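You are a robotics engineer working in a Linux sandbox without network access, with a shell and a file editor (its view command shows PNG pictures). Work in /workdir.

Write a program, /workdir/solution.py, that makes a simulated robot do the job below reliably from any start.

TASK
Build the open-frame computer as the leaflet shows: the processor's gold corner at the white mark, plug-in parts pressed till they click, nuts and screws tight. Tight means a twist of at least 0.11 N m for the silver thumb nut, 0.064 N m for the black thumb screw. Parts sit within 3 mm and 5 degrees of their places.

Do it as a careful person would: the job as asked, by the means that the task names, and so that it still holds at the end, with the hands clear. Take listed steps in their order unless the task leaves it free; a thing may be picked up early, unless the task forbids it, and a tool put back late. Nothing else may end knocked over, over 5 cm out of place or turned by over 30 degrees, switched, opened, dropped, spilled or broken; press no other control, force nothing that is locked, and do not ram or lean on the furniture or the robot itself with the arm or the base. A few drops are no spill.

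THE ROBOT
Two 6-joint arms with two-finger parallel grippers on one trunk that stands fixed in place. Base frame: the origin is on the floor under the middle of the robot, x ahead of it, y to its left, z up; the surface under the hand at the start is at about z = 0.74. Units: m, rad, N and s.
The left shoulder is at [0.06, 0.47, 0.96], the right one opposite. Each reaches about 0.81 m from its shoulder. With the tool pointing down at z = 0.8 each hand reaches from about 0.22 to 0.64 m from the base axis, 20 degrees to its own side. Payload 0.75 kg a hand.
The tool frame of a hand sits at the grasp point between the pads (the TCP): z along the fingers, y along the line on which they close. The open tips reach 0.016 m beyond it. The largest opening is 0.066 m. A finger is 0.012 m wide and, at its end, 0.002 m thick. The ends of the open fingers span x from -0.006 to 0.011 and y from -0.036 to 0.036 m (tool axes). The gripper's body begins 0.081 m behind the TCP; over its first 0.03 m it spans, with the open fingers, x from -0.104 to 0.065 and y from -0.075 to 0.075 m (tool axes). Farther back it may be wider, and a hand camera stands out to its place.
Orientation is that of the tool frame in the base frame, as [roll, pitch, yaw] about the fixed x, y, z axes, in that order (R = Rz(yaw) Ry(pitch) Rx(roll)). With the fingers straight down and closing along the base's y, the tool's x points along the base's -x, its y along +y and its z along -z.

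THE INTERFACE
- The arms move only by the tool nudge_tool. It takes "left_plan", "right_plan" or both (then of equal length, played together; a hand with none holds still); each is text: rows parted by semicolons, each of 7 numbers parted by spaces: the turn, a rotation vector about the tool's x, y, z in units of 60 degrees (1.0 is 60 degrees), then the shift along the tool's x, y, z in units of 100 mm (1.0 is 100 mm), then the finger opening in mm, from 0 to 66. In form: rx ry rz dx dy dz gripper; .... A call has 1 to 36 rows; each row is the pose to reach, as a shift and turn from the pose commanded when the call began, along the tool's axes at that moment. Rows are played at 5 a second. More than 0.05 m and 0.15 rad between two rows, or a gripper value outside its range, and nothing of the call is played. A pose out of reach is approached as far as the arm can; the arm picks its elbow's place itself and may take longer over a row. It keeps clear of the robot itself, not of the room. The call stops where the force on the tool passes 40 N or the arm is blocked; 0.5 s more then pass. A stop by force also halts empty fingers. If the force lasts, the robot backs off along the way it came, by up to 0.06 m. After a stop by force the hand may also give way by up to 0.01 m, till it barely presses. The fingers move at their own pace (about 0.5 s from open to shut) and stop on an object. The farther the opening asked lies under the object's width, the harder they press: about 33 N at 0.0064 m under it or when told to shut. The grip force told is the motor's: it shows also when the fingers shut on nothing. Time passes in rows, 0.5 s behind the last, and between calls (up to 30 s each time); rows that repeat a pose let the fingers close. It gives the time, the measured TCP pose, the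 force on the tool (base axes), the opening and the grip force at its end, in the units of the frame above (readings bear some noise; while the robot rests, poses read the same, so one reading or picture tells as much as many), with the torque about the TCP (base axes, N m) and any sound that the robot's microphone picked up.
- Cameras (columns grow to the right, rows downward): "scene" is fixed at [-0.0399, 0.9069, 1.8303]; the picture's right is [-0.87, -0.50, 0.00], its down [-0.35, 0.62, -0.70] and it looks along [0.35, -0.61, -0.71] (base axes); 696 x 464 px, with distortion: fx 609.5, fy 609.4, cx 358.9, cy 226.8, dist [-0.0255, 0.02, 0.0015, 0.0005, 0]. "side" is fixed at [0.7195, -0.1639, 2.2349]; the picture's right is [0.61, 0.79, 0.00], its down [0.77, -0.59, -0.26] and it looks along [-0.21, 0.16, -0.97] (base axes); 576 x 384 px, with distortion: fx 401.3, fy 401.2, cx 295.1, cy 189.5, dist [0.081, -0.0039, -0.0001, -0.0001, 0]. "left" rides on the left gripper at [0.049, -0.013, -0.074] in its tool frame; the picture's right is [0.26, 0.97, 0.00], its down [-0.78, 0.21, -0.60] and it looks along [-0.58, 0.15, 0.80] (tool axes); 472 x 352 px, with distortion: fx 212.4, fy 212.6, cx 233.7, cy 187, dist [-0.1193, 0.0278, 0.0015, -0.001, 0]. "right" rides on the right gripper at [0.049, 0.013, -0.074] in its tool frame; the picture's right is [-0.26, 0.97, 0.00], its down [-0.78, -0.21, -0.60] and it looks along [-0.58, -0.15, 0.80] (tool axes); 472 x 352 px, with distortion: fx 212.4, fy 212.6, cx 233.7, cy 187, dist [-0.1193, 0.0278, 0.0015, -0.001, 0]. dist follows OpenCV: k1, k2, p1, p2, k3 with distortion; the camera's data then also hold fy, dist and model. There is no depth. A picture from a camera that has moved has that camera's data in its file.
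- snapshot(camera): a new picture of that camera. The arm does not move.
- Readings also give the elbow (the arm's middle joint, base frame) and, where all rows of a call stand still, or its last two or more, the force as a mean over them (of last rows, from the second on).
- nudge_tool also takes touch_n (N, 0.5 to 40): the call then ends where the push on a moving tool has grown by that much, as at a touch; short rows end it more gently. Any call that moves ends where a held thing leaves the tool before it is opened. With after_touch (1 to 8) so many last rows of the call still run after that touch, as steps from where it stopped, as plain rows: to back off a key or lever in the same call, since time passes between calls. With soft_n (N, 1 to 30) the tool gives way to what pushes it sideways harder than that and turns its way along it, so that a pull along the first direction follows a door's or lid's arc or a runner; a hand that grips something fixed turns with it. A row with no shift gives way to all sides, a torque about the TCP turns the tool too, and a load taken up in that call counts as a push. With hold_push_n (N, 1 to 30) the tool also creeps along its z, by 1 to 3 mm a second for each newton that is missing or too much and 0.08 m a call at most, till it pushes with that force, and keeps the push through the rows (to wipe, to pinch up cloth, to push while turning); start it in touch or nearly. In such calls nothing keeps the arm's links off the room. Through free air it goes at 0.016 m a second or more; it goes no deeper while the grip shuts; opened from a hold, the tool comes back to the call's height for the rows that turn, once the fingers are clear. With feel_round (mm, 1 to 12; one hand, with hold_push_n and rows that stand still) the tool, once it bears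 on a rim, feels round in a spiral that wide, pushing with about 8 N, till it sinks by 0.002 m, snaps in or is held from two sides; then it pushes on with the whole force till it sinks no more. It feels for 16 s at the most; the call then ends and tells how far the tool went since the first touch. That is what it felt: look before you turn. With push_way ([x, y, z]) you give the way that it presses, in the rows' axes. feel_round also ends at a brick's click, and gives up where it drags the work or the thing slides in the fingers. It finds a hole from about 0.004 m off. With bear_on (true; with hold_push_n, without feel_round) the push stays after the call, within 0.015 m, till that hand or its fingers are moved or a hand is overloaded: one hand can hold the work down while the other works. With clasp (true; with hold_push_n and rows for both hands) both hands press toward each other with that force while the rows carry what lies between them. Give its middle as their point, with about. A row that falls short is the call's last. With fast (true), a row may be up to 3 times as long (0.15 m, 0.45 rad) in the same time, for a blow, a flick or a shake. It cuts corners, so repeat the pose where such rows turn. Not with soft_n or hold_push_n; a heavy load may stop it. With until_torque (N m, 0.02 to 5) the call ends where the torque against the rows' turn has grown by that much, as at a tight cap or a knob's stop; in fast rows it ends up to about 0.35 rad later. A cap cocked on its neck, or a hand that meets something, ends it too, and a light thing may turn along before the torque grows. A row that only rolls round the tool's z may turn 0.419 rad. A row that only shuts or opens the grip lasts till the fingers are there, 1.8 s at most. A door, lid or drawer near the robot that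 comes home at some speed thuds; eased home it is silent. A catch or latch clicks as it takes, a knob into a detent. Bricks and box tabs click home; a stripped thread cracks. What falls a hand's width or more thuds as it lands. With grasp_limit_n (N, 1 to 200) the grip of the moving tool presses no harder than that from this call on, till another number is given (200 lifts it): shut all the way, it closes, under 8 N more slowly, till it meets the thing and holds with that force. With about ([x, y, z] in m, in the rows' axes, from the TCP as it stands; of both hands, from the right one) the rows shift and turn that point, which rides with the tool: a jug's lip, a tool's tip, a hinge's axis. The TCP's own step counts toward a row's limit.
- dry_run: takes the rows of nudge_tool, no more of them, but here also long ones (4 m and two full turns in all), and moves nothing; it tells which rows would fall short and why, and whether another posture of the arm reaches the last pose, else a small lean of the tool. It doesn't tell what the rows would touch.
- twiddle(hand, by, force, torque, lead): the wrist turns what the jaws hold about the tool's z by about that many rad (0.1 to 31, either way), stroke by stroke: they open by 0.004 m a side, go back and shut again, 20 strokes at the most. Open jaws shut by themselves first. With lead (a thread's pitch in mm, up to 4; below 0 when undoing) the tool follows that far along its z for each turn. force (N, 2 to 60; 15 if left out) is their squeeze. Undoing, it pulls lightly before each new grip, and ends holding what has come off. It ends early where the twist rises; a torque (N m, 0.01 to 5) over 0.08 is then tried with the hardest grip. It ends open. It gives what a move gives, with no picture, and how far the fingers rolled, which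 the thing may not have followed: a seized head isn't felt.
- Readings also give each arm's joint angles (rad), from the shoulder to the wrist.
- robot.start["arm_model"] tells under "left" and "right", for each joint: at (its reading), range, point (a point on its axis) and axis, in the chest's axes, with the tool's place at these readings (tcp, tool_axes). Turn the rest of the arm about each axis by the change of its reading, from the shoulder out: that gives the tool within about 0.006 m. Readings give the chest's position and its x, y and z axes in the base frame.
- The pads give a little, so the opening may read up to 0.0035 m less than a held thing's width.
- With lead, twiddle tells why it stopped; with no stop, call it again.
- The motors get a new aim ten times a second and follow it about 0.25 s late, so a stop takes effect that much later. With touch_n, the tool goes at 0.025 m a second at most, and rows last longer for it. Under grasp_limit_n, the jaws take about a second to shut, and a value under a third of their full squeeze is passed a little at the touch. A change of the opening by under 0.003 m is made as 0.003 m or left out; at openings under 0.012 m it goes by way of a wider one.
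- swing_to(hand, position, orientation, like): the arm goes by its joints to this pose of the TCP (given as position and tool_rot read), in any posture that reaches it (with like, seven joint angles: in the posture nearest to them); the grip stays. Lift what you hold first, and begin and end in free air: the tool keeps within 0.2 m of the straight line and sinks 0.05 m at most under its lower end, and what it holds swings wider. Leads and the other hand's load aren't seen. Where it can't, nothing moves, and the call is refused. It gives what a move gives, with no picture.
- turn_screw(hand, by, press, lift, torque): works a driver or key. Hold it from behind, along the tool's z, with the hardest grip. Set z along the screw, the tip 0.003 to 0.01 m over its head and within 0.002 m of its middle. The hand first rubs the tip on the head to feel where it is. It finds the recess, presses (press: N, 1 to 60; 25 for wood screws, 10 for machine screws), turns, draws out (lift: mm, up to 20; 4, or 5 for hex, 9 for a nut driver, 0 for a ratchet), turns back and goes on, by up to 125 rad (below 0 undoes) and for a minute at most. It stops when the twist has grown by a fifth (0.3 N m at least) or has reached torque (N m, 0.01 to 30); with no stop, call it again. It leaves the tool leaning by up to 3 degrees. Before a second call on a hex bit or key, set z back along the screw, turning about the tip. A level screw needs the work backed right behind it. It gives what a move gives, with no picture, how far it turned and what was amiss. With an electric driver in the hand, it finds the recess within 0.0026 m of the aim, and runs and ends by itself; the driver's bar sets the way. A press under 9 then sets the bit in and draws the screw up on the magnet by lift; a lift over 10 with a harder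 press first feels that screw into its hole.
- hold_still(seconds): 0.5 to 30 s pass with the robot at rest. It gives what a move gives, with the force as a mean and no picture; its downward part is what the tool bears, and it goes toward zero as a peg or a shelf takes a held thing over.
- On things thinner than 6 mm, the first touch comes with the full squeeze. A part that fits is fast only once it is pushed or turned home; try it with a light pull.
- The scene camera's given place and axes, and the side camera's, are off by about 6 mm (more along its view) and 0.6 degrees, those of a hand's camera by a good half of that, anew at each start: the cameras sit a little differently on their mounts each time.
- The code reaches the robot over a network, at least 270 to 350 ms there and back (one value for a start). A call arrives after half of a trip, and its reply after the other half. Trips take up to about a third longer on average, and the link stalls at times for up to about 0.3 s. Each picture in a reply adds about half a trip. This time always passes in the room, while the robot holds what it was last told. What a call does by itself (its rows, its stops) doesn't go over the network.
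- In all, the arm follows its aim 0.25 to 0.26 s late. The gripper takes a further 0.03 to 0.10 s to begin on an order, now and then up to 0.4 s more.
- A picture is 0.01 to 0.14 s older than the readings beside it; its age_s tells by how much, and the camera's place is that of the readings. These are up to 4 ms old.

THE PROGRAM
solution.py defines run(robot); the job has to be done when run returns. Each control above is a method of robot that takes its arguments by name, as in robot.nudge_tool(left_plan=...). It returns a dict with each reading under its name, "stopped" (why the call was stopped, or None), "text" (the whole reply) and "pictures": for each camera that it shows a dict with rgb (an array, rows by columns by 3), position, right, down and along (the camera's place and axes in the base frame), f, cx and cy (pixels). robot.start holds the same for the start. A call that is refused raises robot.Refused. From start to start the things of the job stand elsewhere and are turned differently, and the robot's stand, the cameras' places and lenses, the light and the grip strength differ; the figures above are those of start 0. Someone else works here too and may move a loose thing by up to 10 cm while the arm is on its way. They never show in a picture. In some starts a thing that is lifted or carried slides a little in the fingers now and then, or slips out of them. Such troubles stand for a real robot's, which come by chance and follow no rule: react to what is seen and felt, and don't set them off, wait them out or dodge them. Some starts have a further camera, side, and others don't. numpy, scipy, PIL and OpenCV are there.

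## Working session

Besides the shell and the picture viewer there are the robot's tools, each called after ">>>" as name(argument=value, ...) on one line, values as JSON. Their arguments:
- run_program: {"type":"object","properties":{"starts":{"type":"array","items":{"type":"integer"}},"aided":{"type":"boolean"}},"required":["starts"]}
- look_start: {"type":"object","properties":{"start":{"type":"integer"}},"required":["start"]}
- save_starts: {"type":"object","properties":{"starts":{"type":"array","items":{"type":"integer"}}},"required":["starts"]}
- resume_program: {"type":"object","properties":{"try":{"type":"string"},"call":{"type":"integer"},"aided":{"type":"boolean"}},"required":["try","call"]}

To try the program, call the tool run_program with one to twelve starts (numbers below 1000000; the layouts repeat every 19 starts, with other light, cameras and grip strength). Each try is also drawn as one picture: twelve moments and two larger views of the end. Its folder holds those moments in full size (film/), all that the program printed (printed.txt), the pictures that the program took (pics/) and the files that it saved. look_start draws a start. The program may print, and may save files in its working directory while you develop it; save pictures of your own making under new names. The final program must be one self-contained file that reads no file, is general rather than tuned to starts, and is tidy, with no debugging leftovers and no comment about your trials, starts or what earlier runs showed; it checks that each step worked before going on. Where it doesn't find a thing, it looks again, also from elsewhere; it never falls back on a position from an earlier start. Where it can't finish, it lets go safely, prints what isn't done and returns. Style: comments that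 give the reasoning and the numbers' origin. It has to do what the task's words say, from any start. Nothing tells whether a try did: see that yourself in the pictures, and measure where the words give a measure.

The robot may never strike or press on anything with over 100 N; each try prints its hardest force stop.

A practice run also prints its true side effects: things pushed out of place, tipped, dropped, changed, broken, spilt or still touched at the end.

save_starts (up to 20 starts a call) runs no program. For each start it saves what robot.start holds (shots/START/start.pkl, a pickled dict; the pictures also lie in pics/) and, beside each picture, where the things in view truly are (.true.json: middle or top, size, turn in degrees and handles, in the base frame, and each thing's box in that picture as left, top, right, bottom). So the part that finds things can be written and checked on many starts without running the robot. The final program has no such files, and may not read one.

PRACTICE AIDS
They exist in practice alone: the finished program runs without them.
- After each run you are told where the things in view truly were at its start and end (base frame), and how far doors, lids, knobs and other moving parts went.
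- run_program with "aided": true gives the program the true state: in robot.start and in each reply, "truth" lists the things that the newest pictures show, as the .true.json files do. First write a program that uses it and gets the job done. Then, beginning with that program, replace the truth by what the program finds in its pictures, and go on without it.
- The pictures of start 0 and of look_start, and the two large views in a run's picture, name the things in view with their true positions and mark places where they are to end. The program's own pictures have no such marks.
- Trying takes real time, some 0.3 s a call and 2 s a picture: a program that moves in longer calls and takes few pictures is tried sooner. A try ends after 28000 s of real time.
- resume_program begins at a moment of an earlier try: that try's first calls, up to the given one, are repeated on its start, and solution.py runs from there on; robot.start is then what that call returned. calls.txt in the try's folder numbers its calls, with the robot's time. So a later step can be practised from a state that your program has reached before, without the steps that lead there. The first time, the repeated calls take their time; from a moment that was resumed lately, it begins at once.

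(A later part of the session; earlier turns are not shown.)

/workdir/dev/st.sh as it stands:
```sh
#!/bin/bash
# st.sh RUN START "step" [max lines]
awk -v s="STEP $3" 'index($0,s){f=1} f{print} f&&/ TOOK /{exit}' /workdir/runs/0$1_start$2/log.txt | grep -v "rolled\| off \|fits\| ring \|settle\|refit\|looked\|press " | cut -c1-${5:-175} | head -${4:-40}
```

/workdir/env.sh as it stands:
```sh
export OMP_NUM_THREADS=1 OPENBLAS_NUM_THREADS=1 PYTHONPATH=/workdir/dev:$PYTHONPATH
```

>>> run_program(starts=[228,229,230,233,236,237,238,240,242,243,245,246], aided=false)

```text
start 228: the program ran to its end; ended at 1431 s after 439 calls; force stops 0; side effects: none; picture: runs/036_start228/film.png
truly, at the start (base frame, m): processor middle [0.284, 0.387, 0.756], turned -90.0 degrees; red socket frame middle [0.362, -0.255, 0.757], turned -90.0 degrees; cooler fan middle [0.409, 0.383, 0.792], turned -90.0 degrees; silver thumb nut middle [0.289, -0.178, 0.749], turned -22.0 degrees; silver thumb nut middle [0.303, -0.228, 0.753], turned 112.0 degrees; gold heat shield middle [0.344, 0.387, 0.752], turned -90.0 degrees; memory module middle [0.349, 0.292, 0.765], turned -90.0 degrees; memory module middle [0.35, 0.244, 0.765], turned -90.0 degrees; tower cooler middle [0.71, 0.345, 0.776], turned 101.0 degrees; sound card middle [0.439, -0.328, 0.8], turned -90.0 degrees; graphics card middle [0.606, -0.264, 0.762], turned -96.0 degrees; black thumb screw middle [0.263, -0.358, 0.753], turned 54.0 degrees; black thumb screw middle [0.312, -0.406, 0.753], turned 115.0 degrees; purple system disk middle [0.499, 0.258, 0.796], turned -90.0 degrees; open computer frame middle [0.407, 0.01, 0.801], turned -90.0 degrees; card holder middle [0.412, -0.3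, 0.761], turned -90.0 degrees
truly, at the end (base frame, m): processor middle [0.354, -0.013, 0.763], turned -90.0 degrees; red socket frame middle [0.354, -0.012, 0.767], turned 90.0 degrees; cooler fan middle [0.409, 0.383, 0.792], turned -90.0 degrees; silver thumb nut middle [0.354, 0.031, 0.777], turned -76.0 degrees; silver thumb nut middle [0.354, -0.057, 0.777], turned -1.0 degrees; gold heat shield middle [0.318, 0.349, 0.754], turned -90.0 degrees; memory module middle [0.349, 0.292, 0.765], turned -90.0 degrees; memory module middle [0.349, 0.244, 0.765], turned -90.0 degrees; tower cooler middle [0.71, 0.345, 0.776], turned 101.0 degrees; sound card middle [0.44, -0.328, 0.8], turned -90.0 degrees; graphics card middle [0.606, -0.264, 0.762], turned -96.0 degrees; black thumb screw middle [0.263, -0.358, 0.753], turned 54.0 degrees; black thumb screw middle [0.312, -0.406, 0.753], turned 115.0 degrees; purple system disk middle [0.499, 0.258, 0.796], turned -90.0 degrees; memory holder middle [0.399, 0.333, 0.754], turned -90.0 degrees; card holder middle [0.412, -0.3, 0.761], turned -90.0 degrees
heat shield: stopped in row 10 (left hand): the held thing left the tool; the commanded pose is now the measured one; trying again
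heat shield: no way to take the heat shield to its place; trying again
heat shield: no way to take the heat shield to its place; trying again
heat shield: no way to take the heat shield to its place; trying again
heat shield: no way to take the heat shield to its place; trying again
heat shield: no way to take the heat shield to its place; trying again
heat shield: no way to take the heat shield to its place; trying again
heat shield: no way to take the heat shield to its place; trying again
heat shield: no way to take the heat shield to its place; trying again
heat shield: no way to take the heat shield to its place; trying again
Not finished: the heat shield could not be fitted. Not fitted: heat shield, memory 1, memory 2, cooler, fan, sound card, graphics card, screw 1, screw 2, disk.

start 229: the program ran to its end; ended at 2680 s after 1044 calls; force stops 0; side effects: none; picture: runs/036_start229/film.png
truly, at the start (base frame, m): processor middle [0.3, 0.277, 0.756], turned -88.0 degrees; red socket frame middle [0.372, -0.366, 0.757], turned -95.0 degrees; cooler fan middle [0.425, 0.277, 0.792], turned -88.0 degrees; silver thumb nut middle [0.32, -0.307, 0.753], turned 43.0 degrees; silver thumb nut middle [0.273, -0.358, 0.753], turned -89.0 degrees; gold heat shield middle [0.36, 0.279, 0.752], turned -88.0 degrees; memory module middle [0.368, 0.184, 0.765], turned -88.0 degrees; memory module middle [0.37, 0.137, 0.765], turned -88.0 degrees; tower cooler middle [0.601, 0.292, 0.776], turned 79.0 degrees; sound card middle [0.443, -0.445, 0.8], turned -95.0 degrees; graphics card middle [0.508, -0.294, 0.778], turned 173.0 degrees; black thumb screw middle [0.301, -0.435, 0.759], turned -95.0 degrees; black thumb screw middle [0.27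, -0.479, 0.753], turned 62.0 degrees; purple system disk middle [0.52, 0.155, 0.796], turned -88.0 degrees; open computer frame middle [0.407, -0.09, 0.801], turned -90.0 degrees; card holder middle [0.418, -0.415, 0.761], turned -95.0 degrees
truly, at the end (base frame, m): processor middle [0.352, -0.114, 0.763], turned -89.0 degrees; red socket frame middle [0.353, -0.114, 0.767], turned -89.0 degrees; cooler fan middle [0.317, -0.114, 0.844], turned -89.0 degrees; gold heat shield middle [0.405, -0.113, 0.768], turned -89.0 degrees; memory module middle [0.356, -0.022, 0.78], turned 91.0 degrees; memory module middle [0.356, 0.005, 0.779], turned 91.0 degrees; tower cooler middle [0.338, -0.114, 0.827], turned -89.0 degrees; sound card middle [0.514, -0.169, 0.812], turned -89.0 degrees; graphics card middle [0.458, -0.142, 0.812], turned -89.0 degrees; black thumb screw middle [0.515, -0.228, 0.868], turned 150.0 degrees; black thumb screw middle [0.452, -0.229, 0.868], turned -109.0 degrees; purple system disk middle [0.465, 0.054, 0.8], turned -89.0 degrees; card holder middle [0.418, -0.415, 0.761], turned -95.0 degrees; yellow jack plug middle [0.517, 0.468, 0.747], turned -114.0 degrees; green jack plug middle [0.517, 0.442, 0.747], turned -111.0 degrees; yellow jack plug middle [0.517, 0.512, 0.747], turned -96.0 degrees
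The computer is built.

start 230: the program ran to its end; ended at 2694 s after 1003 calls; force stops 0; side effects: none; picture: runs/036_start230/film.png
truly, at the start (base frame, m): processor middle [0.297, 0.325, 0.756], turned -90.0 degrees; red socket frame middle [0.362, -0.305, 0.757], turned -90.0 degrees; cooler fan middle [0.593, 0.296, 0.786], turned -94.0 degrees; silver thumb nut middle [0.286, -0.243, 0.753], turned -34.0 degrees; silver thumb nut middle [0.292, -0.315, 0.753], turned -90.0 degrees; gold heat shield middle [0.357, 0.325, 0.752], turned -90.0 degrees; memory module middle [0.362, 0.23, 0.765], turned -90.0 degrees; memory module middle [0.362, 0.182, 0.765], turned -90.0 degrees; tower cooler middle [0.512, 0.32, 0.807], turned -90.0 degrees; sound card middle [0.439, -0.378, 0.8], turned -90.0 degrees; graphics card middle [0.57, -0.351, 0.764], turned 171.0 degrees; black thumb screw middle [0.271, -0.373, 0.753], turned -146.0 degrees; black thumb screw middle [0.255, -0.415, 0.747], turned -68.0 degrees; purple system disk middle [0.512, 0.195, 0.796], turned -90.0 degrees; open computer frame middle [0.407, -0.04, 0.801], turned -90.0 degrees; card holder middle [0.412, -0.35, 0.761], turned -90.0 degrees
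truly, at the end (base frame, m): processor middle [0.353, -0.063, 0.763], turned -90.0 degrees; red socket frame middle [0.353, -0.063, 0.767], turned -91.0 degrees; cooler fan middle [0.318, -0.062, 0.844], turned -91.0 degrees; silver thumb nut middle [0.354, -0.019, 0.777], turned 146.0 degrees; gold heat shield middle [0.406, -0.063, 0.767], turned 90.0 degrees; memory module middle [0.359, 0.029, 0.779], turned 90.0 degrees; memory module middle [0.359, 0.055, 0.779], turned -90.0 degrees; tower cooler middle [0.338, -0.063, 0.827], turned -91.0 degrees; sound card middle [0.513, -0.122, 0.812], turned -90.0 degrees; graphics card middle [0.459, -0.093, 0.812], turned -90.0 degrees; black thumb screw middle [0.514, -0.181, 0.868], turned -26.0 degrees; black thumb screw middle [0.451, -0.181, 0.868], turned -121.0 degrees; purple system disk middle [0.469, 0.102, 0.8], turned -91.0 degrees; card holder middle [0.417, -0.349, 0.761], turned -90.0 degrees; green jack plug middle [0.517, 0.448, 0.747], turned -101.0 degrees; green jack plug middle [0.517, 0.492, 0.747], turned -111.0 degrees
graphics card: something is in the way of the hand; trying again
graphics card: the graphics card does not go in; trying again
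screw 1: something is in the way of the hand; trying again
The computer is built.

start 233: the program ran to its end; ended at 3622 s after 1405 calls; force stops 13, the hardest at 40 N; side effects: none; picture: runs/036_start233/film.png
truly, at the start (base frame, m): processor middle [0.275, 0.284, 0.756], turned -93.0 degrees; red socket frame middle [0.376, -0.359, 0.757], turned -87.0 degrees; cooler fan middle [0.4, 0.273, 0.792], turned -93.0 degrees; silver thumb nut middle [0.281, -0.28, 0.749], turned 4.0 degrees; silver thumb nut middle [0.307, -0.372, 0.753], turned -87.0 degrees; gold heat shield middle [0.335, 0.281, 0.752], turned -93.0 degrees; memory module middle [0.336, 0.186, 0.765], turned -93.0 degrees; memory module middle [0.334, 0.138, 0.765], turned -93.0 degrees; tower cooler middle [0.539, 0.321, 0.781], turned 146.0 degrees; sound card middle [0.457, -0.428, 0.8], turned -87.0 degrees; graphics card middle [0.657, -0.459, 0.758], turned -74.0 degrees; black thumb screw middle [0.253, -0.434, 0.747], turned -90.0 degrees; black thumb screw middle [0.285, -0.479, 0.753], turned -13.0 degrees; purple system disk middle [0.484, 0.144, 0.796], turned -93.0 degrees; open computer frame middle [0.407, -0.09, 0.801], turned -90.0 degrees; card holder middle [0.428, -0.402, 0.761], turned -87.0 degrees
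truly, at the end (base frame, m): processor middle [0.299, -0.029, 0.773], turned -89.0 degrees; red socket frame middle [0.3, -0.029, 0.776], turned -89.0 degrees; cooler fan middle [0.398, 0.297, 0.792], turned -96.0 degrees; silver thumb nut middle [0.299, 0.014, 0.789], turned -38.0 degrees; silver thumb nut middle [0.3, -0.073, 0.783], turned -134.0 degrees; gold heat shield middle [0.353, -0.028, 0.777], turned 91.0 degrees; memory module middle [0.304, 0.058, 0.794], turned 91.0 degrees; memory module middle [0.326, 0.173, 0.771], turned -91.0 degrees; tower cooler middle [0.561, 0.319, 0.781], turned 145.0 degrees; sound card middle [0.457, -0.429, 0.8], turned -87.0 degrees; graphics card middle [0.657, -0.459, 0.758], turned -74.0 degrees; black thumb screw middle [0.253, -0.434, 0.747], turned -90.0 degrees; black thumb screw middle [0.285, -0.48, 0.753], turned -12.0 degrees; purple system disk middle [0.474, 0.164, 0.796], turned -96.0 degrees; card holder middle [0.428, -0.402, 0.761], turned -87.0 degrees; yellow jack plug middle [0.517, 0.468, 0.747], turned -114.0 degrees
processor: stopped in row 19 (left hand): the held thing left the tool; the commanded pose is now the measured one; trying again
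memory 1: the memory has gone down beside its place; trying again
memory 2: something is in the way of the hand; trying again
memory 2: something is in the way of the hand; trying again
memory 2: something is in the way of the hand; trying again
memory 2: stopped in row 4 (left hand): the force on the tool passed its limit at 40 N (the readings are from after the stop); the commanded pose is now the measured one; trying again
memory 2: stopped in row 6 (left hand): the force on the tool passed its limit at 40 N (the readings are from after the stop); the commanded pose is now the measured one; trying again
memory 2: stopped in row 8 (left hand): the force on the tool passed its limit at 40 N (the readings are from after the stop); the commanded pose is now the measured one; trying again
memory 2: stopped in row 4 (left hand): the force on the tool passed its limit at 40 N (the readings are from after the stop); the commanded pose is now the measured one; trying again
memory 2: stopped in row 5 (left hand): the force on the tool passed its limit at 40 N (the readings are from after the stop); the commanded pose is now the measured one; trying again
memory 2: stopped in row 5 (left hand): the force on the tool passed its limit at 40 N (the readings are from after the stop); the commanded pose is now the measured one; trying again
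memory 2: the memory does not go in; trying again
Not finished: the memory could not be fitted. Not fitted: memory 2, cooler, fan, sound card, graphics card, screw 1, screw 2, disk.

start 236: the program ran to its end; ended at 2545 s after 967 calls; force stops 0; side effects: none; picture: runs/036_start236/film.png
truly, at the start (base frame, m): processor middle [0.297, 0.375, 0.756], turned -90.0 degrees; red socket frame middle [0.362, -0.255, 0.757], turned -90.0 degrees; cooler fan middle [0.597, 0.358, 0.786], turned 72.0 degrees; silver thumb nut middle [0.25, -0.241, 0.749], turned -92.0 degrees; silver thumb nut middle [0.278, -0.295, 0.753], turned -95.0 degrees; gold heat shield middle [0.357, 0.375, 0.752], turned -90.0 degrees; memory module middle [0.362, 0.28, 0.765], turned -90.0 degrees; memory module middle [0.362, 0.232, 0.765], turned -90.0 degrees; tower cooler middle [0.512, 0.37, 0.807], turned -90.0 degrees; sound card middle [0.439, -0.328, 0.8], turned -90.0 degrees; graphics card middle [0.594, -0.317, 0.762], turned -72.0 degrees; black thumb screw middle [0.26, -0.341, 0.753], turned 43.0 degrees; black thumb screw middle [0.262, -0.408, 0.753], turned -50.0 degrees; purple system disk middle [0.512, 0.245, 0.796], turned -90.0 degrees; open computer frame middle [0.407, 0.01, 0.801], turned -90.0 degrees; memory holder middle [0.412, 0.32, 0.754], turned -90.0 degrees
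truly, at the end (base frame, m): processor middle [0.354, -0.013, 0.763], turned -90.0 degrees; red socket frame middle [0.354, -0.013, 0.767], turned -90.0 degrees; cooler fan middle [0.319, -0.014, 0.844], turned 90.0 degrees; silver thumb nut middle [0.354, 0.032, 0.777], turned 42.0 degrees; silver thumb nut middle [0.354, -0.056, 0.777], turned -166.0 degrees; gold heat shield middle [0.407, -0.012, 0.768], turned 90.0 degrees; memory module middle [0.359, 0.08, 0.779], turned -90.0 degrees; memory module middle [0.359, 0.106, 0.779], turned -90.0 degrees; tower cooler middle [0.339, -0.013, 0.827], turned -90.0 degrees; sound card middle [0.515, -0.071, 0.812], turned -90.0 degrees; graphics card middle [0.46, -0.042, 0.812], turned -90.0 degrees; black thumb screw middle [0.452, -0.129, 0.868], turned -97.0 degrees; black thumb screw middle [0.515, -0.13, 0.868], turned -78.0 degrees; purple system disk middle [0.469, 0.154, 0.8], turned -90.0 degrees; memory holder middle [0.411, 0.321, 0.754], turned -90.0 degrees; card holder middle [0.412, -0.3, 0.761], turned -90.0 degrees
graphics card: the graphics card does not go in; trying again
The computer is built.

start 237: the program ran to its end; ended at 3186 s after 1163 calls; force stops 0; side effects: none; picture: runs/036_start237/film.png
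truly, at the start (base frame, m): processor middle [0.295, 0.385, 0.756], turned -91.0 degrees; red socket frame middle [0.362, -0.255, 0.757], turned -90.0 degrees; cooler fan middle [0.42, 0.377, 0.792], turned -91.0 degrees; silver thumb nut middle [0.243, -0.197, 0.749], turned -87.0 degrees; silver thumb nut middle [0.294, -0.281, 0.753], turned 134.0 degrees; gold heat shield middle [0.355, 0.384, 0.752], turned -91.0 degrees; memory module middle [0.358, 0.289, 0.765], turned -91.0 degrees; memory module middle [0.357, 0.241, 0.765], turned -91.0 degrees; tower cooler middle [0.6, 0.349, 0.78], turned -24.0 degrees; sound card middle [0.439, -0.328, 0.8], turned -90.0 degrees; graphics card middle [0.572, -0.27, 0.764], turned 19.0 degrees; black thumb screw middle [0.269, -0.331, 0.753], turned 61.0 degrees; black thumb screw middle [0.328, -0.4, 0.753], turned 13.0 degrees; purple system disk middle [0.508, 0.251, 0.796], turned -91.0 degrees; open computer frame middle [0.407, 0.01, 0.801], turned -90.0 degrees; card holder middle [0.412, -0.3, 0.761], turned -90.0 degrees
truly, at the end (base frame, m): processor middle [0.354, -0.013, 0.763], turned -90.0 degrees; red socket frame middle [0.353, -0.014, 0.767], turned 90.0 degrees; cooler fan middle [0.318, -0.014, 0.844], turned -90.0 degrees; silver thumb nut middle [0.354, 0.031, 0.777], turned 117.0 degrees; silver thumb nut middle [0.354, -0.057, 0.777], turned -35.0 degrees; gold heat shield middle [0.407, -0.013, 0.768], turned -90.0 degrees; memory module middle [0.359, 0.079, 0.78], turned -90.0 degrees; memory module middle [0.359, 0.105, 0.779], turned -90.0 degrees; tower cooler middle [0.339, -0.013, 0.827], turned -90.0 degrees; sound card middle [0.514, -0.071, 0.812], turned -91.0 degrees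; graphics card middle [0.46, -0.042, 0.812], turned -90.0 degrees; black thumb screw middle [0.515, -0.13, 0.868], turned -80.0 degrees; black thumb screw middle [0.452, -0.13, 0.868], turned -79.0 degrees; purple system disk middle [0.469, 0.153, 0.8], turned -90.0 degrees; memory holder middle [0.408, 0.332, 0.754], turned -91.0 degrees; card holder middle [0.412, -0.292, 0.761], turned -91.0 degrees
nut 1: the nut does not sit in its place; trying again
graphics card: stopped in row 12 (right hand): the held thing left the tool; the commanded pose is now the measured one; trying again
disk: the disk does not go in; trying again
disk: the disk does not go in; trying again
The computer is built.

start 238: the program ran to its end; ended at 2428 s after 898 calls; force stops 0; side effects: none; picture: runs/036_start238/film.png
truly, at the start (base frame, m): processor middle [0.297, 0.375, 0.756], turned -90.0 degrees; red socket frame middle [0.362, -0.255, 0.757], turned -90.0 degrees; cooler fan middle [0.6, 0.421, 0.786], turned 121.0 degrees; silver thumb nut middle [0.309, -0.215, 0.753], turned -172.0 degrees; silver thumb nut middle [0.25, -0.281, 0.749], turned -86.0 degrees; gold heat shield middle [0.357, 0.375, 0.752], turned -90.0 degrees; memory module middle [0.362, 0.28, 0.765], turned -90.0 degrees; memory module middle [0.362, 0.232, 0.765], turned -90.0 degrees; tower cooler middle [0.512, 0.37, 0.807], turned -90.0 degrees; sound card middle [0.439, -0.328, 0.8], turned -90.0 degrees; graphics card middle [0.517, -0.299, 0.8], turned -90.0 degrees; black thumb screw middle [0.297, -0.33, 0.759], turned -90.0 degrees; black thumb screw middle [0.27, -0.363, 0.753], turned 65.0 degrees; purple system disk middle [0.512, 0.245, 0.796], turned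 -90.0 degrees; open computer frame middle [0.407, 0.01, 0.801], turned -90.0 degrees; card holder middle [0.412, -0.3, 0.761], turned -90.0 degrees
truly, at the end (base frame, m): processor middle [0.354, -0.012, 0.763], turned -90.0 degrees; red socket frame middle [0.354, -0.013, 0.767], turned -90.0 degrees; cooler fan middle [0.319, -0.011, 0.844], turned -90.0 degrees; silver thumb nut middle [0.355, -0.056, 0.777], turned -127.0 degrees; silver thumb nut middle [0.355, 0.032, 0.777], turned 27.0 degrees; gold heat shield middle [0.407, -0.012, 0.767], turned 90.0 degrees; memory module middle [0.36, 0.08, 0.78], turned 90.0 degrees; memory module middle [0.36, 0.105, 0.78], turned -90.0 degrees; tower cooler middle [0.34, -0.012, 0.827], turned -90.0 degrees; sound card middle [0.515, -0.07, 0.812], turned -91.0 degrees; graphics card middle [0.46, -0.041, 0.812], turned -90.0 degrees; black thumb screw middle [0.453, -0.129, 0.868], turned 148.0 degrees; black thumb screw middle [0.516, -0.129, 0.868], turned -94.0 degrees; purple system disk middle [0.47, 0.154, 0.8], turned -90.0 degrees; memory holder middle [0.412, 0.321, 0.754], turned -90.0 degrees; card holder middle [0.411, -0.3, 0.761], turned -90.0 degrees
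The computer is built.

start 240: the program ran to its end; ended at 2441 s after 909 calls; force stops 0; side effects: none; picture: runs/036_start240/film.png
truly, at the start (base frame, m): processor middle [0.29, 0.376, 0.756], turned -87.0 degrees; red socket frame middle [0.362, -0.255, 0.757], turned -90.0 degrees; cooler fan middle [0.415, 0.376, 0.792], turned -87.0 degrees; silver thumb nut middle [0.304, -0.227, 0.753], turned -179.0 degrees; silver thumb nut middle [0.274, -0.273, 0.753], turned 25.0 degrees; gold heat shield middle [0.35, 0.378, 0.752], turned -87.0 degrees; memory module middle [0.36, 0.284, 0.765], turned -87.0 degrees; memory module middle [0.362, 0.236, 0.765], turned -87.0 degrees; tower cooler middle [0.579, 0.386, 0.78], turned -156.0 degrees; sound card middle [0.439, -0.328, 0.8], turned -90.0 degrees; graphics card middle [0.56, -0.239, 0.786], turned 27.0 degrees; black thumb screw middle [0.297, -0.33, 0.759], turned -90.0 degrees; black thumb screw middle [0.271, -0.359, 0.753], turned 60.0 degrees; purple system disk middle [0.511, 0.256, 0.796], turned -87.0 degrees; open computer frame middle [0.407, 0.01, 0.801], turned -90.0 degrees; memory holder middle [0.408, 0.326, 0.754], turned -87.0 degrees
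truly, at the end (base frame, m): processor middle [0.354, -0.012, 0.763], turned -90.0 degrees; red socket frame middle [0.354, -0.013, 0.767], turned 90.0 degrees; cooler fan middle [0.319, -0.013, 0.844], turned -88.0 degrees; silver thumb nut middle [0.355, -0.056, 0.777], turned -28.0 degrees; silver thumb nut middle [0.354, 0.032, 0.777], turned -131.0 degrees; gold heat shield middle [0.407, -0.012, 0.768], turned -90.0 degrees; memory module middle [0.359, 0.08, 0.779], turned 90.0 degrees; memory module middle [0.36, 0.105, 0.78], turned -90.0 degrees; tower cooler middle [0.34, -0.013, 0.827], turned -88.0 degrees; sound card middle [0.515, -0.07, 0.812], turned -90.0 degrees; graphics card middle [0.46, -0.042, 0.812], turned -90.0 degrees; black thumb screw middle [0.516, -0.129, 0.868], turned 131.0 degrees; black thumb screw middle [0.453, -0.129, 0.868], turned -85.0 degrees; purple system disk middle [0.469, 0.154, 0.8], turned -91.0 degrees; memory holder middle [0.407, 0.326, 0.754], turned -87.0 degrees; card holder middle [0.412, -0.3, 0.761], turned -90.0 degrees
cooler: stopped in row 6 (left hand): the held thing left the tool; the commanded pose is now the measured one; trying again
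The computer is built.

start 242: the program ran to its end; ended at 2839 s after 1047 calls; force stops 1, the hardest at 40 N; side effects: none; picture: runs/036_start242/film.png
truly, at the start (base frame, m): processor middle [0.294, 0.448, 0.756], turned -98.0 degrees; red socket frame middle [0.362, -0.205, 0.757], turned -90.0 degrees; cooler fan middle [0.417, 0.426, 0.792], turned -98.0 degrees; silver thumb nut middle [0.278, -0.19, 0.753], turned 103.0 degrees; silver thumb nut middle [0.264, -0.242, 0.753], turned -77.0 degrees; gold heat shield middle [0.354, 0.44, 0.752], turned -98.0 degrees; memory module middle [0.345, 0.345, 0.765], turned -98.0 degrees; memory module middle [0.338, 0.298, 0.765], turned -98.0 degrees; tower cooler middle [0.55, 0.446, 0.78], turned -106.0 degrees; sound card middle [0.439, -0.278, 0.8], turned -90.0 degrees; graphics card middle [0.579, -0.249, 0.781], turned 77.0 degrees; black thumb screw middle [0.297, -0.28, 0.759], turned -90.0 degrees; black thumb screw middle [0.278, -0.32, 0.753], turned -22.0 degrees; purple system disk middle [0.489, 0.289, 0.796], turned -98.0 degrees; open computer frame middle [0.407, 0.06, 0.801], turned -90.0 degrees; card holder middle [0.412, -0.25, 0.761], turned -90.0 degrees
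truly, at the end (base frame, m): processor middle [0.354, 0.037, 0.763], turned -91.0 degrees; red socket frame middle [0.353, 0.036, 0.767], turned 89.0 degrees; cooler fan middle [0.319, 0.036, 0.844], turned -90.0 degrees; silver thumb nut middle [0.353, -0.007, 0.777], turned -25.0 degrees; silver thumb nut middle [0.354, 0.081, 0.777], turned 18.0 degrees; gold heat shield middle [0.407, 0.036, 0.768], turned 89.0 degrees; memory module middle [0.36, 0.128, 0.78], turned -91.0 degrees; memory module middle [0.36, 0.155, 0.779], turned -91.0 degrees; tower cooler middle [0.339, 0.036, 0.827], turned -90.0 degrees; sound card middle [0.514, -0.023, 0.812], turned -90.0 degrees; graphics card middle [0.459, 0.006, 0.812], turned -91.0 degrees; black thumb screw middle [0.451, -0.081, 0.868], turned 45.0 degrees; black thumb screw middle [0.514, -0.082, 0.868], turned 147.0 degrees; purple system disk middle [0.471, 0.202, 0.8], turned -91.0 degrees; memory holder middle [0.4, 0.378, 0.754], turned -98.0 degrees; blue jack plug middle [0.517, -0.523, 0.747], turned 94.0 degrees
screw 2: no way to take the screw to its place; trying again
screw 2: stopped in row 5 (right hand): the force on the tool passed its limit at 40 N (the readings are from after the stop); the commanded pose is now the measured one; trying again
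screw 2: something is in the way of the hand; trying again
screw 2: something is in the way of the hand; trying again
The computer is built.

start 243: the program ran to its end; ended at 1902 s after 644 calls; force stops 0; side effects: none; picture: runs/036_start243/film.png
truly, at the start (base frame, m): processor middle [0.347, 0.425, 0.756], turned -90.0 degrees; red socket frame middle [0.412, -0.205, 0.757], turned -90.0 degrees; cooler fan middle [0.472, 0.42, 0.792], turned -90.0 degrees; silver thumb nut middle [0.304, -0.13, 0.747], turned 55.0 degrees; silver thumb nut middle [0.342, -0.215, 0.753], turned -90.0 degrees; gold heat shield middle [0.407, 0.425, 0.752], turned -90.0 degrees; memory module middle [0.412, 0.33, 0.765], turned -90.0 degrees; memory module middle [0.412, 0.282, 0.765], turned -90.0 degrees; tower cooler middle [0.642, 0.466, 0.78], turned -142.0 degrees; sound card middle [0.489, -0.278, 0.8], turned -90.0 degrees; graphics card middle [0.599, -0.247, 0.765], turned 168.0 degrees; black thumb screw middle [0.304, -0.25, 0.747], turned -90.0 degrees; black thumb screw middle [0.368, -0.358, 0.753], turned 129.0 degrees; purple system disk middle [0.562, 0.295, 0.796], turned -90.0 degrees; card holder middle [0.462, -0.25, 0.761], turned -90.0 degrees; open computer frame middle [0.457, 0.06, 0.801], turned -90.0 degrees
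truly, at the end (base frame, m): processor middle [0.404, 0.038, 0.763], turned -90.0 degrees; red socket frame middle [0.404, 0.037, 0.767], turned 90.0 degrees; cooler fan middle [0.369, 0.038, 0.844], turned -90.0 degrees; silver thumb nut middle [0.404, 0.082, 0.777], turned -50.0 degrees; silver thumb nut middle [0.405, -0.006, 0.777], turned 100.0 degrees; gold heat shield middle [0.458, 0.038, 0.768], turned -90.0 degrees; memory module middle [0.409, 0.129, 0.78], turned -90.0 degrees; memory module middle [0.409, 0.156, 0.779], turned -90.0 degrees; tower cooler middle [0.39, 0.038, 0.827], turned -90.0 degrees; sound card middle [0.49, -0.278, 0.8], turned -90.0 degrees; graphics card middle [0.599, -0.247, 0.764], turned 168.0 degrees; black thumb screw middle [0.304, -0.25, 0.747], turned -90.0 degrees; black thumb screw middle [0.368, -0.357, 0.753], turned 92.0 degrees; purple system disk middle [0.561, 0.295, 0.796], turned -90.0 degrees; memory holder middle [0.462, 0.37, 0.754], turned -90.0 degrees
sound card: no way to take the sound card to its place; trying again
sound card: no way to take the sound card to its place; trying again
sound card: no way to take the sound card to its place; trying again
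sound card: no way to take the sound card to its place; trying again
sound card: no way to take the sound card to its place; trying again
sound card: no way to take the sound card to its place; trying again
sound card: no way to take the sound card to its place; trying again
sound card: no way to take the sound card to its place; trying again
sound card: no way to take the sound card to its place; trying again
sound card: no way to take the sound card to its place; trying again
Not finished: the sound card could not be fitted. Not fitted: sound card, graphics card, screw 1, screw 2, disk.

start 245: the program ran to its end; ended at 3100 s after 1107 calls; force stops 1, the hardest at 47 N; side effects: none; picture: runs/036_start245/film.png
truly, at the start (base frame, m): processor middle [0.248, 0.428, 0.756], turned -83.0 degrees; red socket frame middle [0.312, -0.205, 0.757], turned -90.0 degrees; cooler fan middle [0.373, 0.438, 0.792], turned -83.0 degrees; silver thumb nut middle [0.259, -0.199, 0.753], turned 156.0 degrees; silver thumb nut middle [0.204, -0.239, 0.748], turned 55.0 degrees; gold heat shield middle [0.308, 0.435, 0.752], turned -83.0 degrees; memory module middle [0.324, 0.341, 0.765], turned -83.0 degrees; memory module middle [0.33, 0.294, 0.765], turned -83.0 degrees; tower cooler middle [0.532, 0.429, 0.781], turned -111.0 degrees; sound card middle [0.389, -0.278, 0.8], turned -90.0 degrees; graphics card middle [0.468, -0.249, 0.8], turned -90.0 degrees; black thumb screw middle [0.227, -0.295, 0.753], turned 30.0 degrees; black thumb screw middle [0.232, -0.36, 0.753], turned -132.0 degrees; purple system disk middle [0.478, 0.325, 0.796], turned -83.0 degrees; open computer frame middle [0.357, 0.06, 0.801], turned -90.0 degrees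; memory holder middle [0.369, 0.387, 0.754], turned -83.0 degrees
truly, at the end (base frame, m): processor middle [0.304, 0.038, 0.763], turned -90.0 degrees; red socket frame middle [0.305, 0.038, 0.767], turned 90.0 degrees; cooler fan middle [0.27, 0.038, 0.844], turned -90.0 degrees; silver thumb nut middle [0.304, -0.007, 0.777], turned -5.0 degrees; silver thumb nut middle [0.305, 0.081, 0.777], turned -53.0 degrees; gold heat shield middle [0.357, 0.037, 0.768], turned -90.0 degrees; memory module middle [0.31, 0.129, 0.78], turned -90.0 degrees; memory module middle [0.31, 0.155, 0.779], turned -90.0 degrees; tower cooler middle [0.29, 0.038, 0.827], turned -90.0 degrees; sound card middle [0.464, -0.021, 0.812], turned -90.0 degrees; graphics card middle [0.41, 0.008, 0.812], turned -90.0 degrees; black thumb screw middle [0.465, -0.08, 0.868], turned -147.0 degrees; black thumb screw middle [0.402, -0.08, 0.868], turned -108.0 degrees; purple system disk middle [0.42, 0.203, 0.8], turned -91.0 degrees; memory holder middle [0.369, 0.387, 0.754], turned -83.0 degrees; blue jack plug middle [0.467, -0.523, 0.747], turned 94.0 degrees
screw 1: something is in the way of the hand; trying again
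screw 1: stopped in row 5 (right hand): the force on the tool passed its limit at 47 N (the readings are from after the stop); the commanded pose is now the measured one; trying again
screw 1: something is in the way of the hand; trying again
screw 2: row 8 (row 8: the arm would meet the robot's body; short by 0.005 m and 0.035 rad); trying again
screw 2: the fingers do not hold the part; trying again
The computer is built.

start 246: the program ran to its end; ended at 2156 s after 823 calls; force stops 0; side effects: none; picture: runs/036_start246/film.png
truly, at the start (base frame, m): processor middle [0.247, 0.425, 0.756], turned -90.0 degrees; red socket frame middle [0.317, -0.204, 0.757], turned -91.0 degrees; cooler fan middle [0.372, 0.42, 0.792], turned -90.0 degrees; silver thumb nut middle [0.236, -0.12, 0.749], turned 3.0 degrees; silver thumb nut middle [0.239, -0.177, 0.753], turned 43.0 degrees; gold heat shield middle [0.307, 0.425, 0.752], turned -90.0 degrees; memory module middle [0.312, 0.33, 0.765], turned -90.0 degrees; memory module middle [0.312, 0.282, 0.765], turned -90.0 degrees; tower cooler middle [0.537, 0.453, 0.781], turned 0.0 degrees; sound card middle [0.393, -0.279, 0.8], turned -91.0 degrees; graphics card middle [0.472, -0.252, 0.8], turned -91.0 degrees; black thumb screw middle [0.221, -0.256, 0.753], turned -168.0 degrees; black thumb screw middle [0.221, -0.301, 0.753], turned -167.0 degrees; purple system disk middle [0.462, 0.295, 0.796], turned -90.0 degrees; open computer frame middle [0.357, 0.06, 0.801], turned -90.0 degrees; memory holder middle [0.362, 0.37, 0.754], turned -90.0 degrees
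truly, at the end (base frame, m): processor middle [0.304, 0.038, 0.763], turned -90.0 degrees; red socket frame middle [0.305, 0.037, 0.767], turned 90.0 degrees; cooler fan middle [0.269, 0.037, 0.844], turned -90.0 degrees; silver thumb nut middle [0.304, 0.082, 0.777], turned 95.0 degrees; silver thumb nut middle [0.304, -0.006, 0.777], turned -102.0 degrees; gold heat shield middle [0.357, 0.038, 0.768], turned -90.0 degrees; memory module middle [0.309, 0.13, 0.78], turned -90.0 degrees; memory module middle [0.309, 0.155, 0.779], turned -90.0 degrees; tower cooler middle [0.289, 0.038, 0.827], turned -90.0 degrees; sound card middle [0.464, -0.02, 0.812], turned -90.0 degrees; graphics card middle [0.409, 0.008, 0.812], turned -90.0 degrees; black thumb screw middle [0.465, -0.079, 0.868], turned -90.0 degrees; black thumb screw middle [0.402, -0.079, 0.868], turned -58.0 degrees; purple system disk middle [0.419, 0.204, 0.8], turned -90.0 degrees; memory holder middle [0.362, 0.372, 0.754], turned -90.0 degrees; blue jack plug middle [0.467, -0.523, 0.747], turned 94.0 degrees
The computer is built.
```

```bash
cd /workdir; . ./env.sh; dev/st.sh 36 243 "sound card" 60
```

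```text
565 1499 STEP sound card
565 1499 TROUBLE sound card no way to take the sound card to its place
574 1550 again 0.67/1.54 0.67/1.54
574 1550 TROUBLE sound card no way to take the sound card to its place
582 1592 again 0.61/1.40 0.61/1.40
582 1592 TROUBLE sound card no way to take the sound card to its place
590 1632 again 0.65/1.62 0.65/1.61
590 1632 TROUBLE sound card no way to take the sound card to its place
598 1671 again 0.65/1.54 0.65/1.54
598 1671 TROUBLE sound card no way to take the sound card to its place
606 1709 again 0.65/1.64 0.65/1.63
606 1709 TROUBLE sound card no way to take the sound card to its place
614 1746 again 0.63/1.54 0.64/1.53
614 1746 TROUBLE sound card no way to take the sound card to its place
622 1784 again 0.59/1.46 0.59/1.47
622 1784 TROUBLE sound card no way to take the sound card to its place
630 1823 again 0.65/1.60 0.65/1.60
630 1823 TROUBLE sound card no way to take the sound card to its place
638 1861 again 0.65/1.63 0.65/1.63
638 1861 TROUBLE sound card no way to take the sound card to its place
642 1894 FAILED sound card Traceback (most recent call last):
  File "solution.py", line 2960, in install
    try: super().install(step)
         ~~~~~~~~~~~~~~~^^^^^^
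  File "solution.py", line 2876, in install
    raise Trouble(f'the {thing.kind} could not be fitted')
<run_path>.Trouble: the sound card could not be fitted
```

```bash
cd /workdir; . ./env.sh; dev/st.sh 36 228 "heat shield" 80
```

```text
341 964 STEP heat shield
341 964 LEG heat shield left 4.34 True [-0.014 0.504 -0.863] [0.013 -0.499 -0.867] [0.406 -0.008 0.762] [-0.003 -0.001 1] True 
344 976 confirm heat shield 0.338
350 988 blocked [-0 1.9 -2.6] [-5.1 -0.1 10.5]
352 991 shut 21 22 32.8
354 993 lifted 21 [-1 0.5 5.7 -0.6 -0.9 0.7]
355 998   * nudge_tool stopped in row 10 (left hand): the held thing left the tool; the commanded pose is now the measured one heard: thud / stopped in row 10 (left hand): the
355 998 TROUBLE heat shield stopped in row 10 (left hand): the held thing left the tool; the commanded pose is now the measured one
362 1010 again -0.15/-2.31
364 1013 seek heat shield 1 0.338 0.315 0 [0.309 0.333 0.765] [0.055 -0.179 0.982]
366 1017 seek heat shield 2 0.436 0.342 1 [0.31 0.351 0.76] [0.184 0.053 0.982]
368 1024 seek heat shield 3 0.359 0.344 2 [0.314 0.352 0.753] [0.229 -0.043 0.973]
370 1031 seek heat shield 4 0.527 0.403 3 [0.31 0.352 0.755] [0.712 0.002 0.702]
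370 1031 TROUBLE heat shield no way to take the heat shield to its place
378 1075 again 0.42/1.82 -0.04/-2.53
378 1075 TROUBLE heat shield no way to take the heat shield to its place
386 1120 again 0.49/2.65 -0.08/-2.98
386 1120 TROUBLE heat shield no way to take the heat shield to its place
394 1164 again 0.47/2.78 -0.06/-2.68
394 1164 TROUBLE heat shield no way to take the heat shield to its place
402 1209 again 0.47/2.72 -0.10/-2.99
402 1209 TROUBLE heat shield no way to take the heat shield to its place
410 1253 again 0.47/2.71 -0.06/-2.99
410 1253 TROUBLE heat shield no way to take the heat shield to its place
418 1298 again 0.47/2.65 -0.08/-2.99
418 1298 TROUBLE heat shield no way to take the heat shield to its place
426 1341 again 0.47/2.67 -0.07/-2.99
426 1341 TROUBLE heat shield no way to take the heat shield to its place
434 1386 again 0.46/2.70 -0.09/-2.99
434 1386 TROUBLE heat shield no way to take the heat shield to its place
438 1424 FAILED heat shield Traceback (most recent call last):
  File "solution.py", line 2960, in install
    try: super().install(step)
         ~~~~~~~~~~~~~~~^^^^^^
  File "solution.py", line 2876, in install
    raise Trouble(f'the {thing.kind} could not be fitted')
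<run_path>.Trouble: the heat shield could not be fitted
```

```bash
cd /workdir; cat dev/src/j_hand.py
```

```text
cat: dev/src/j_hand.py: No such file or directory
```

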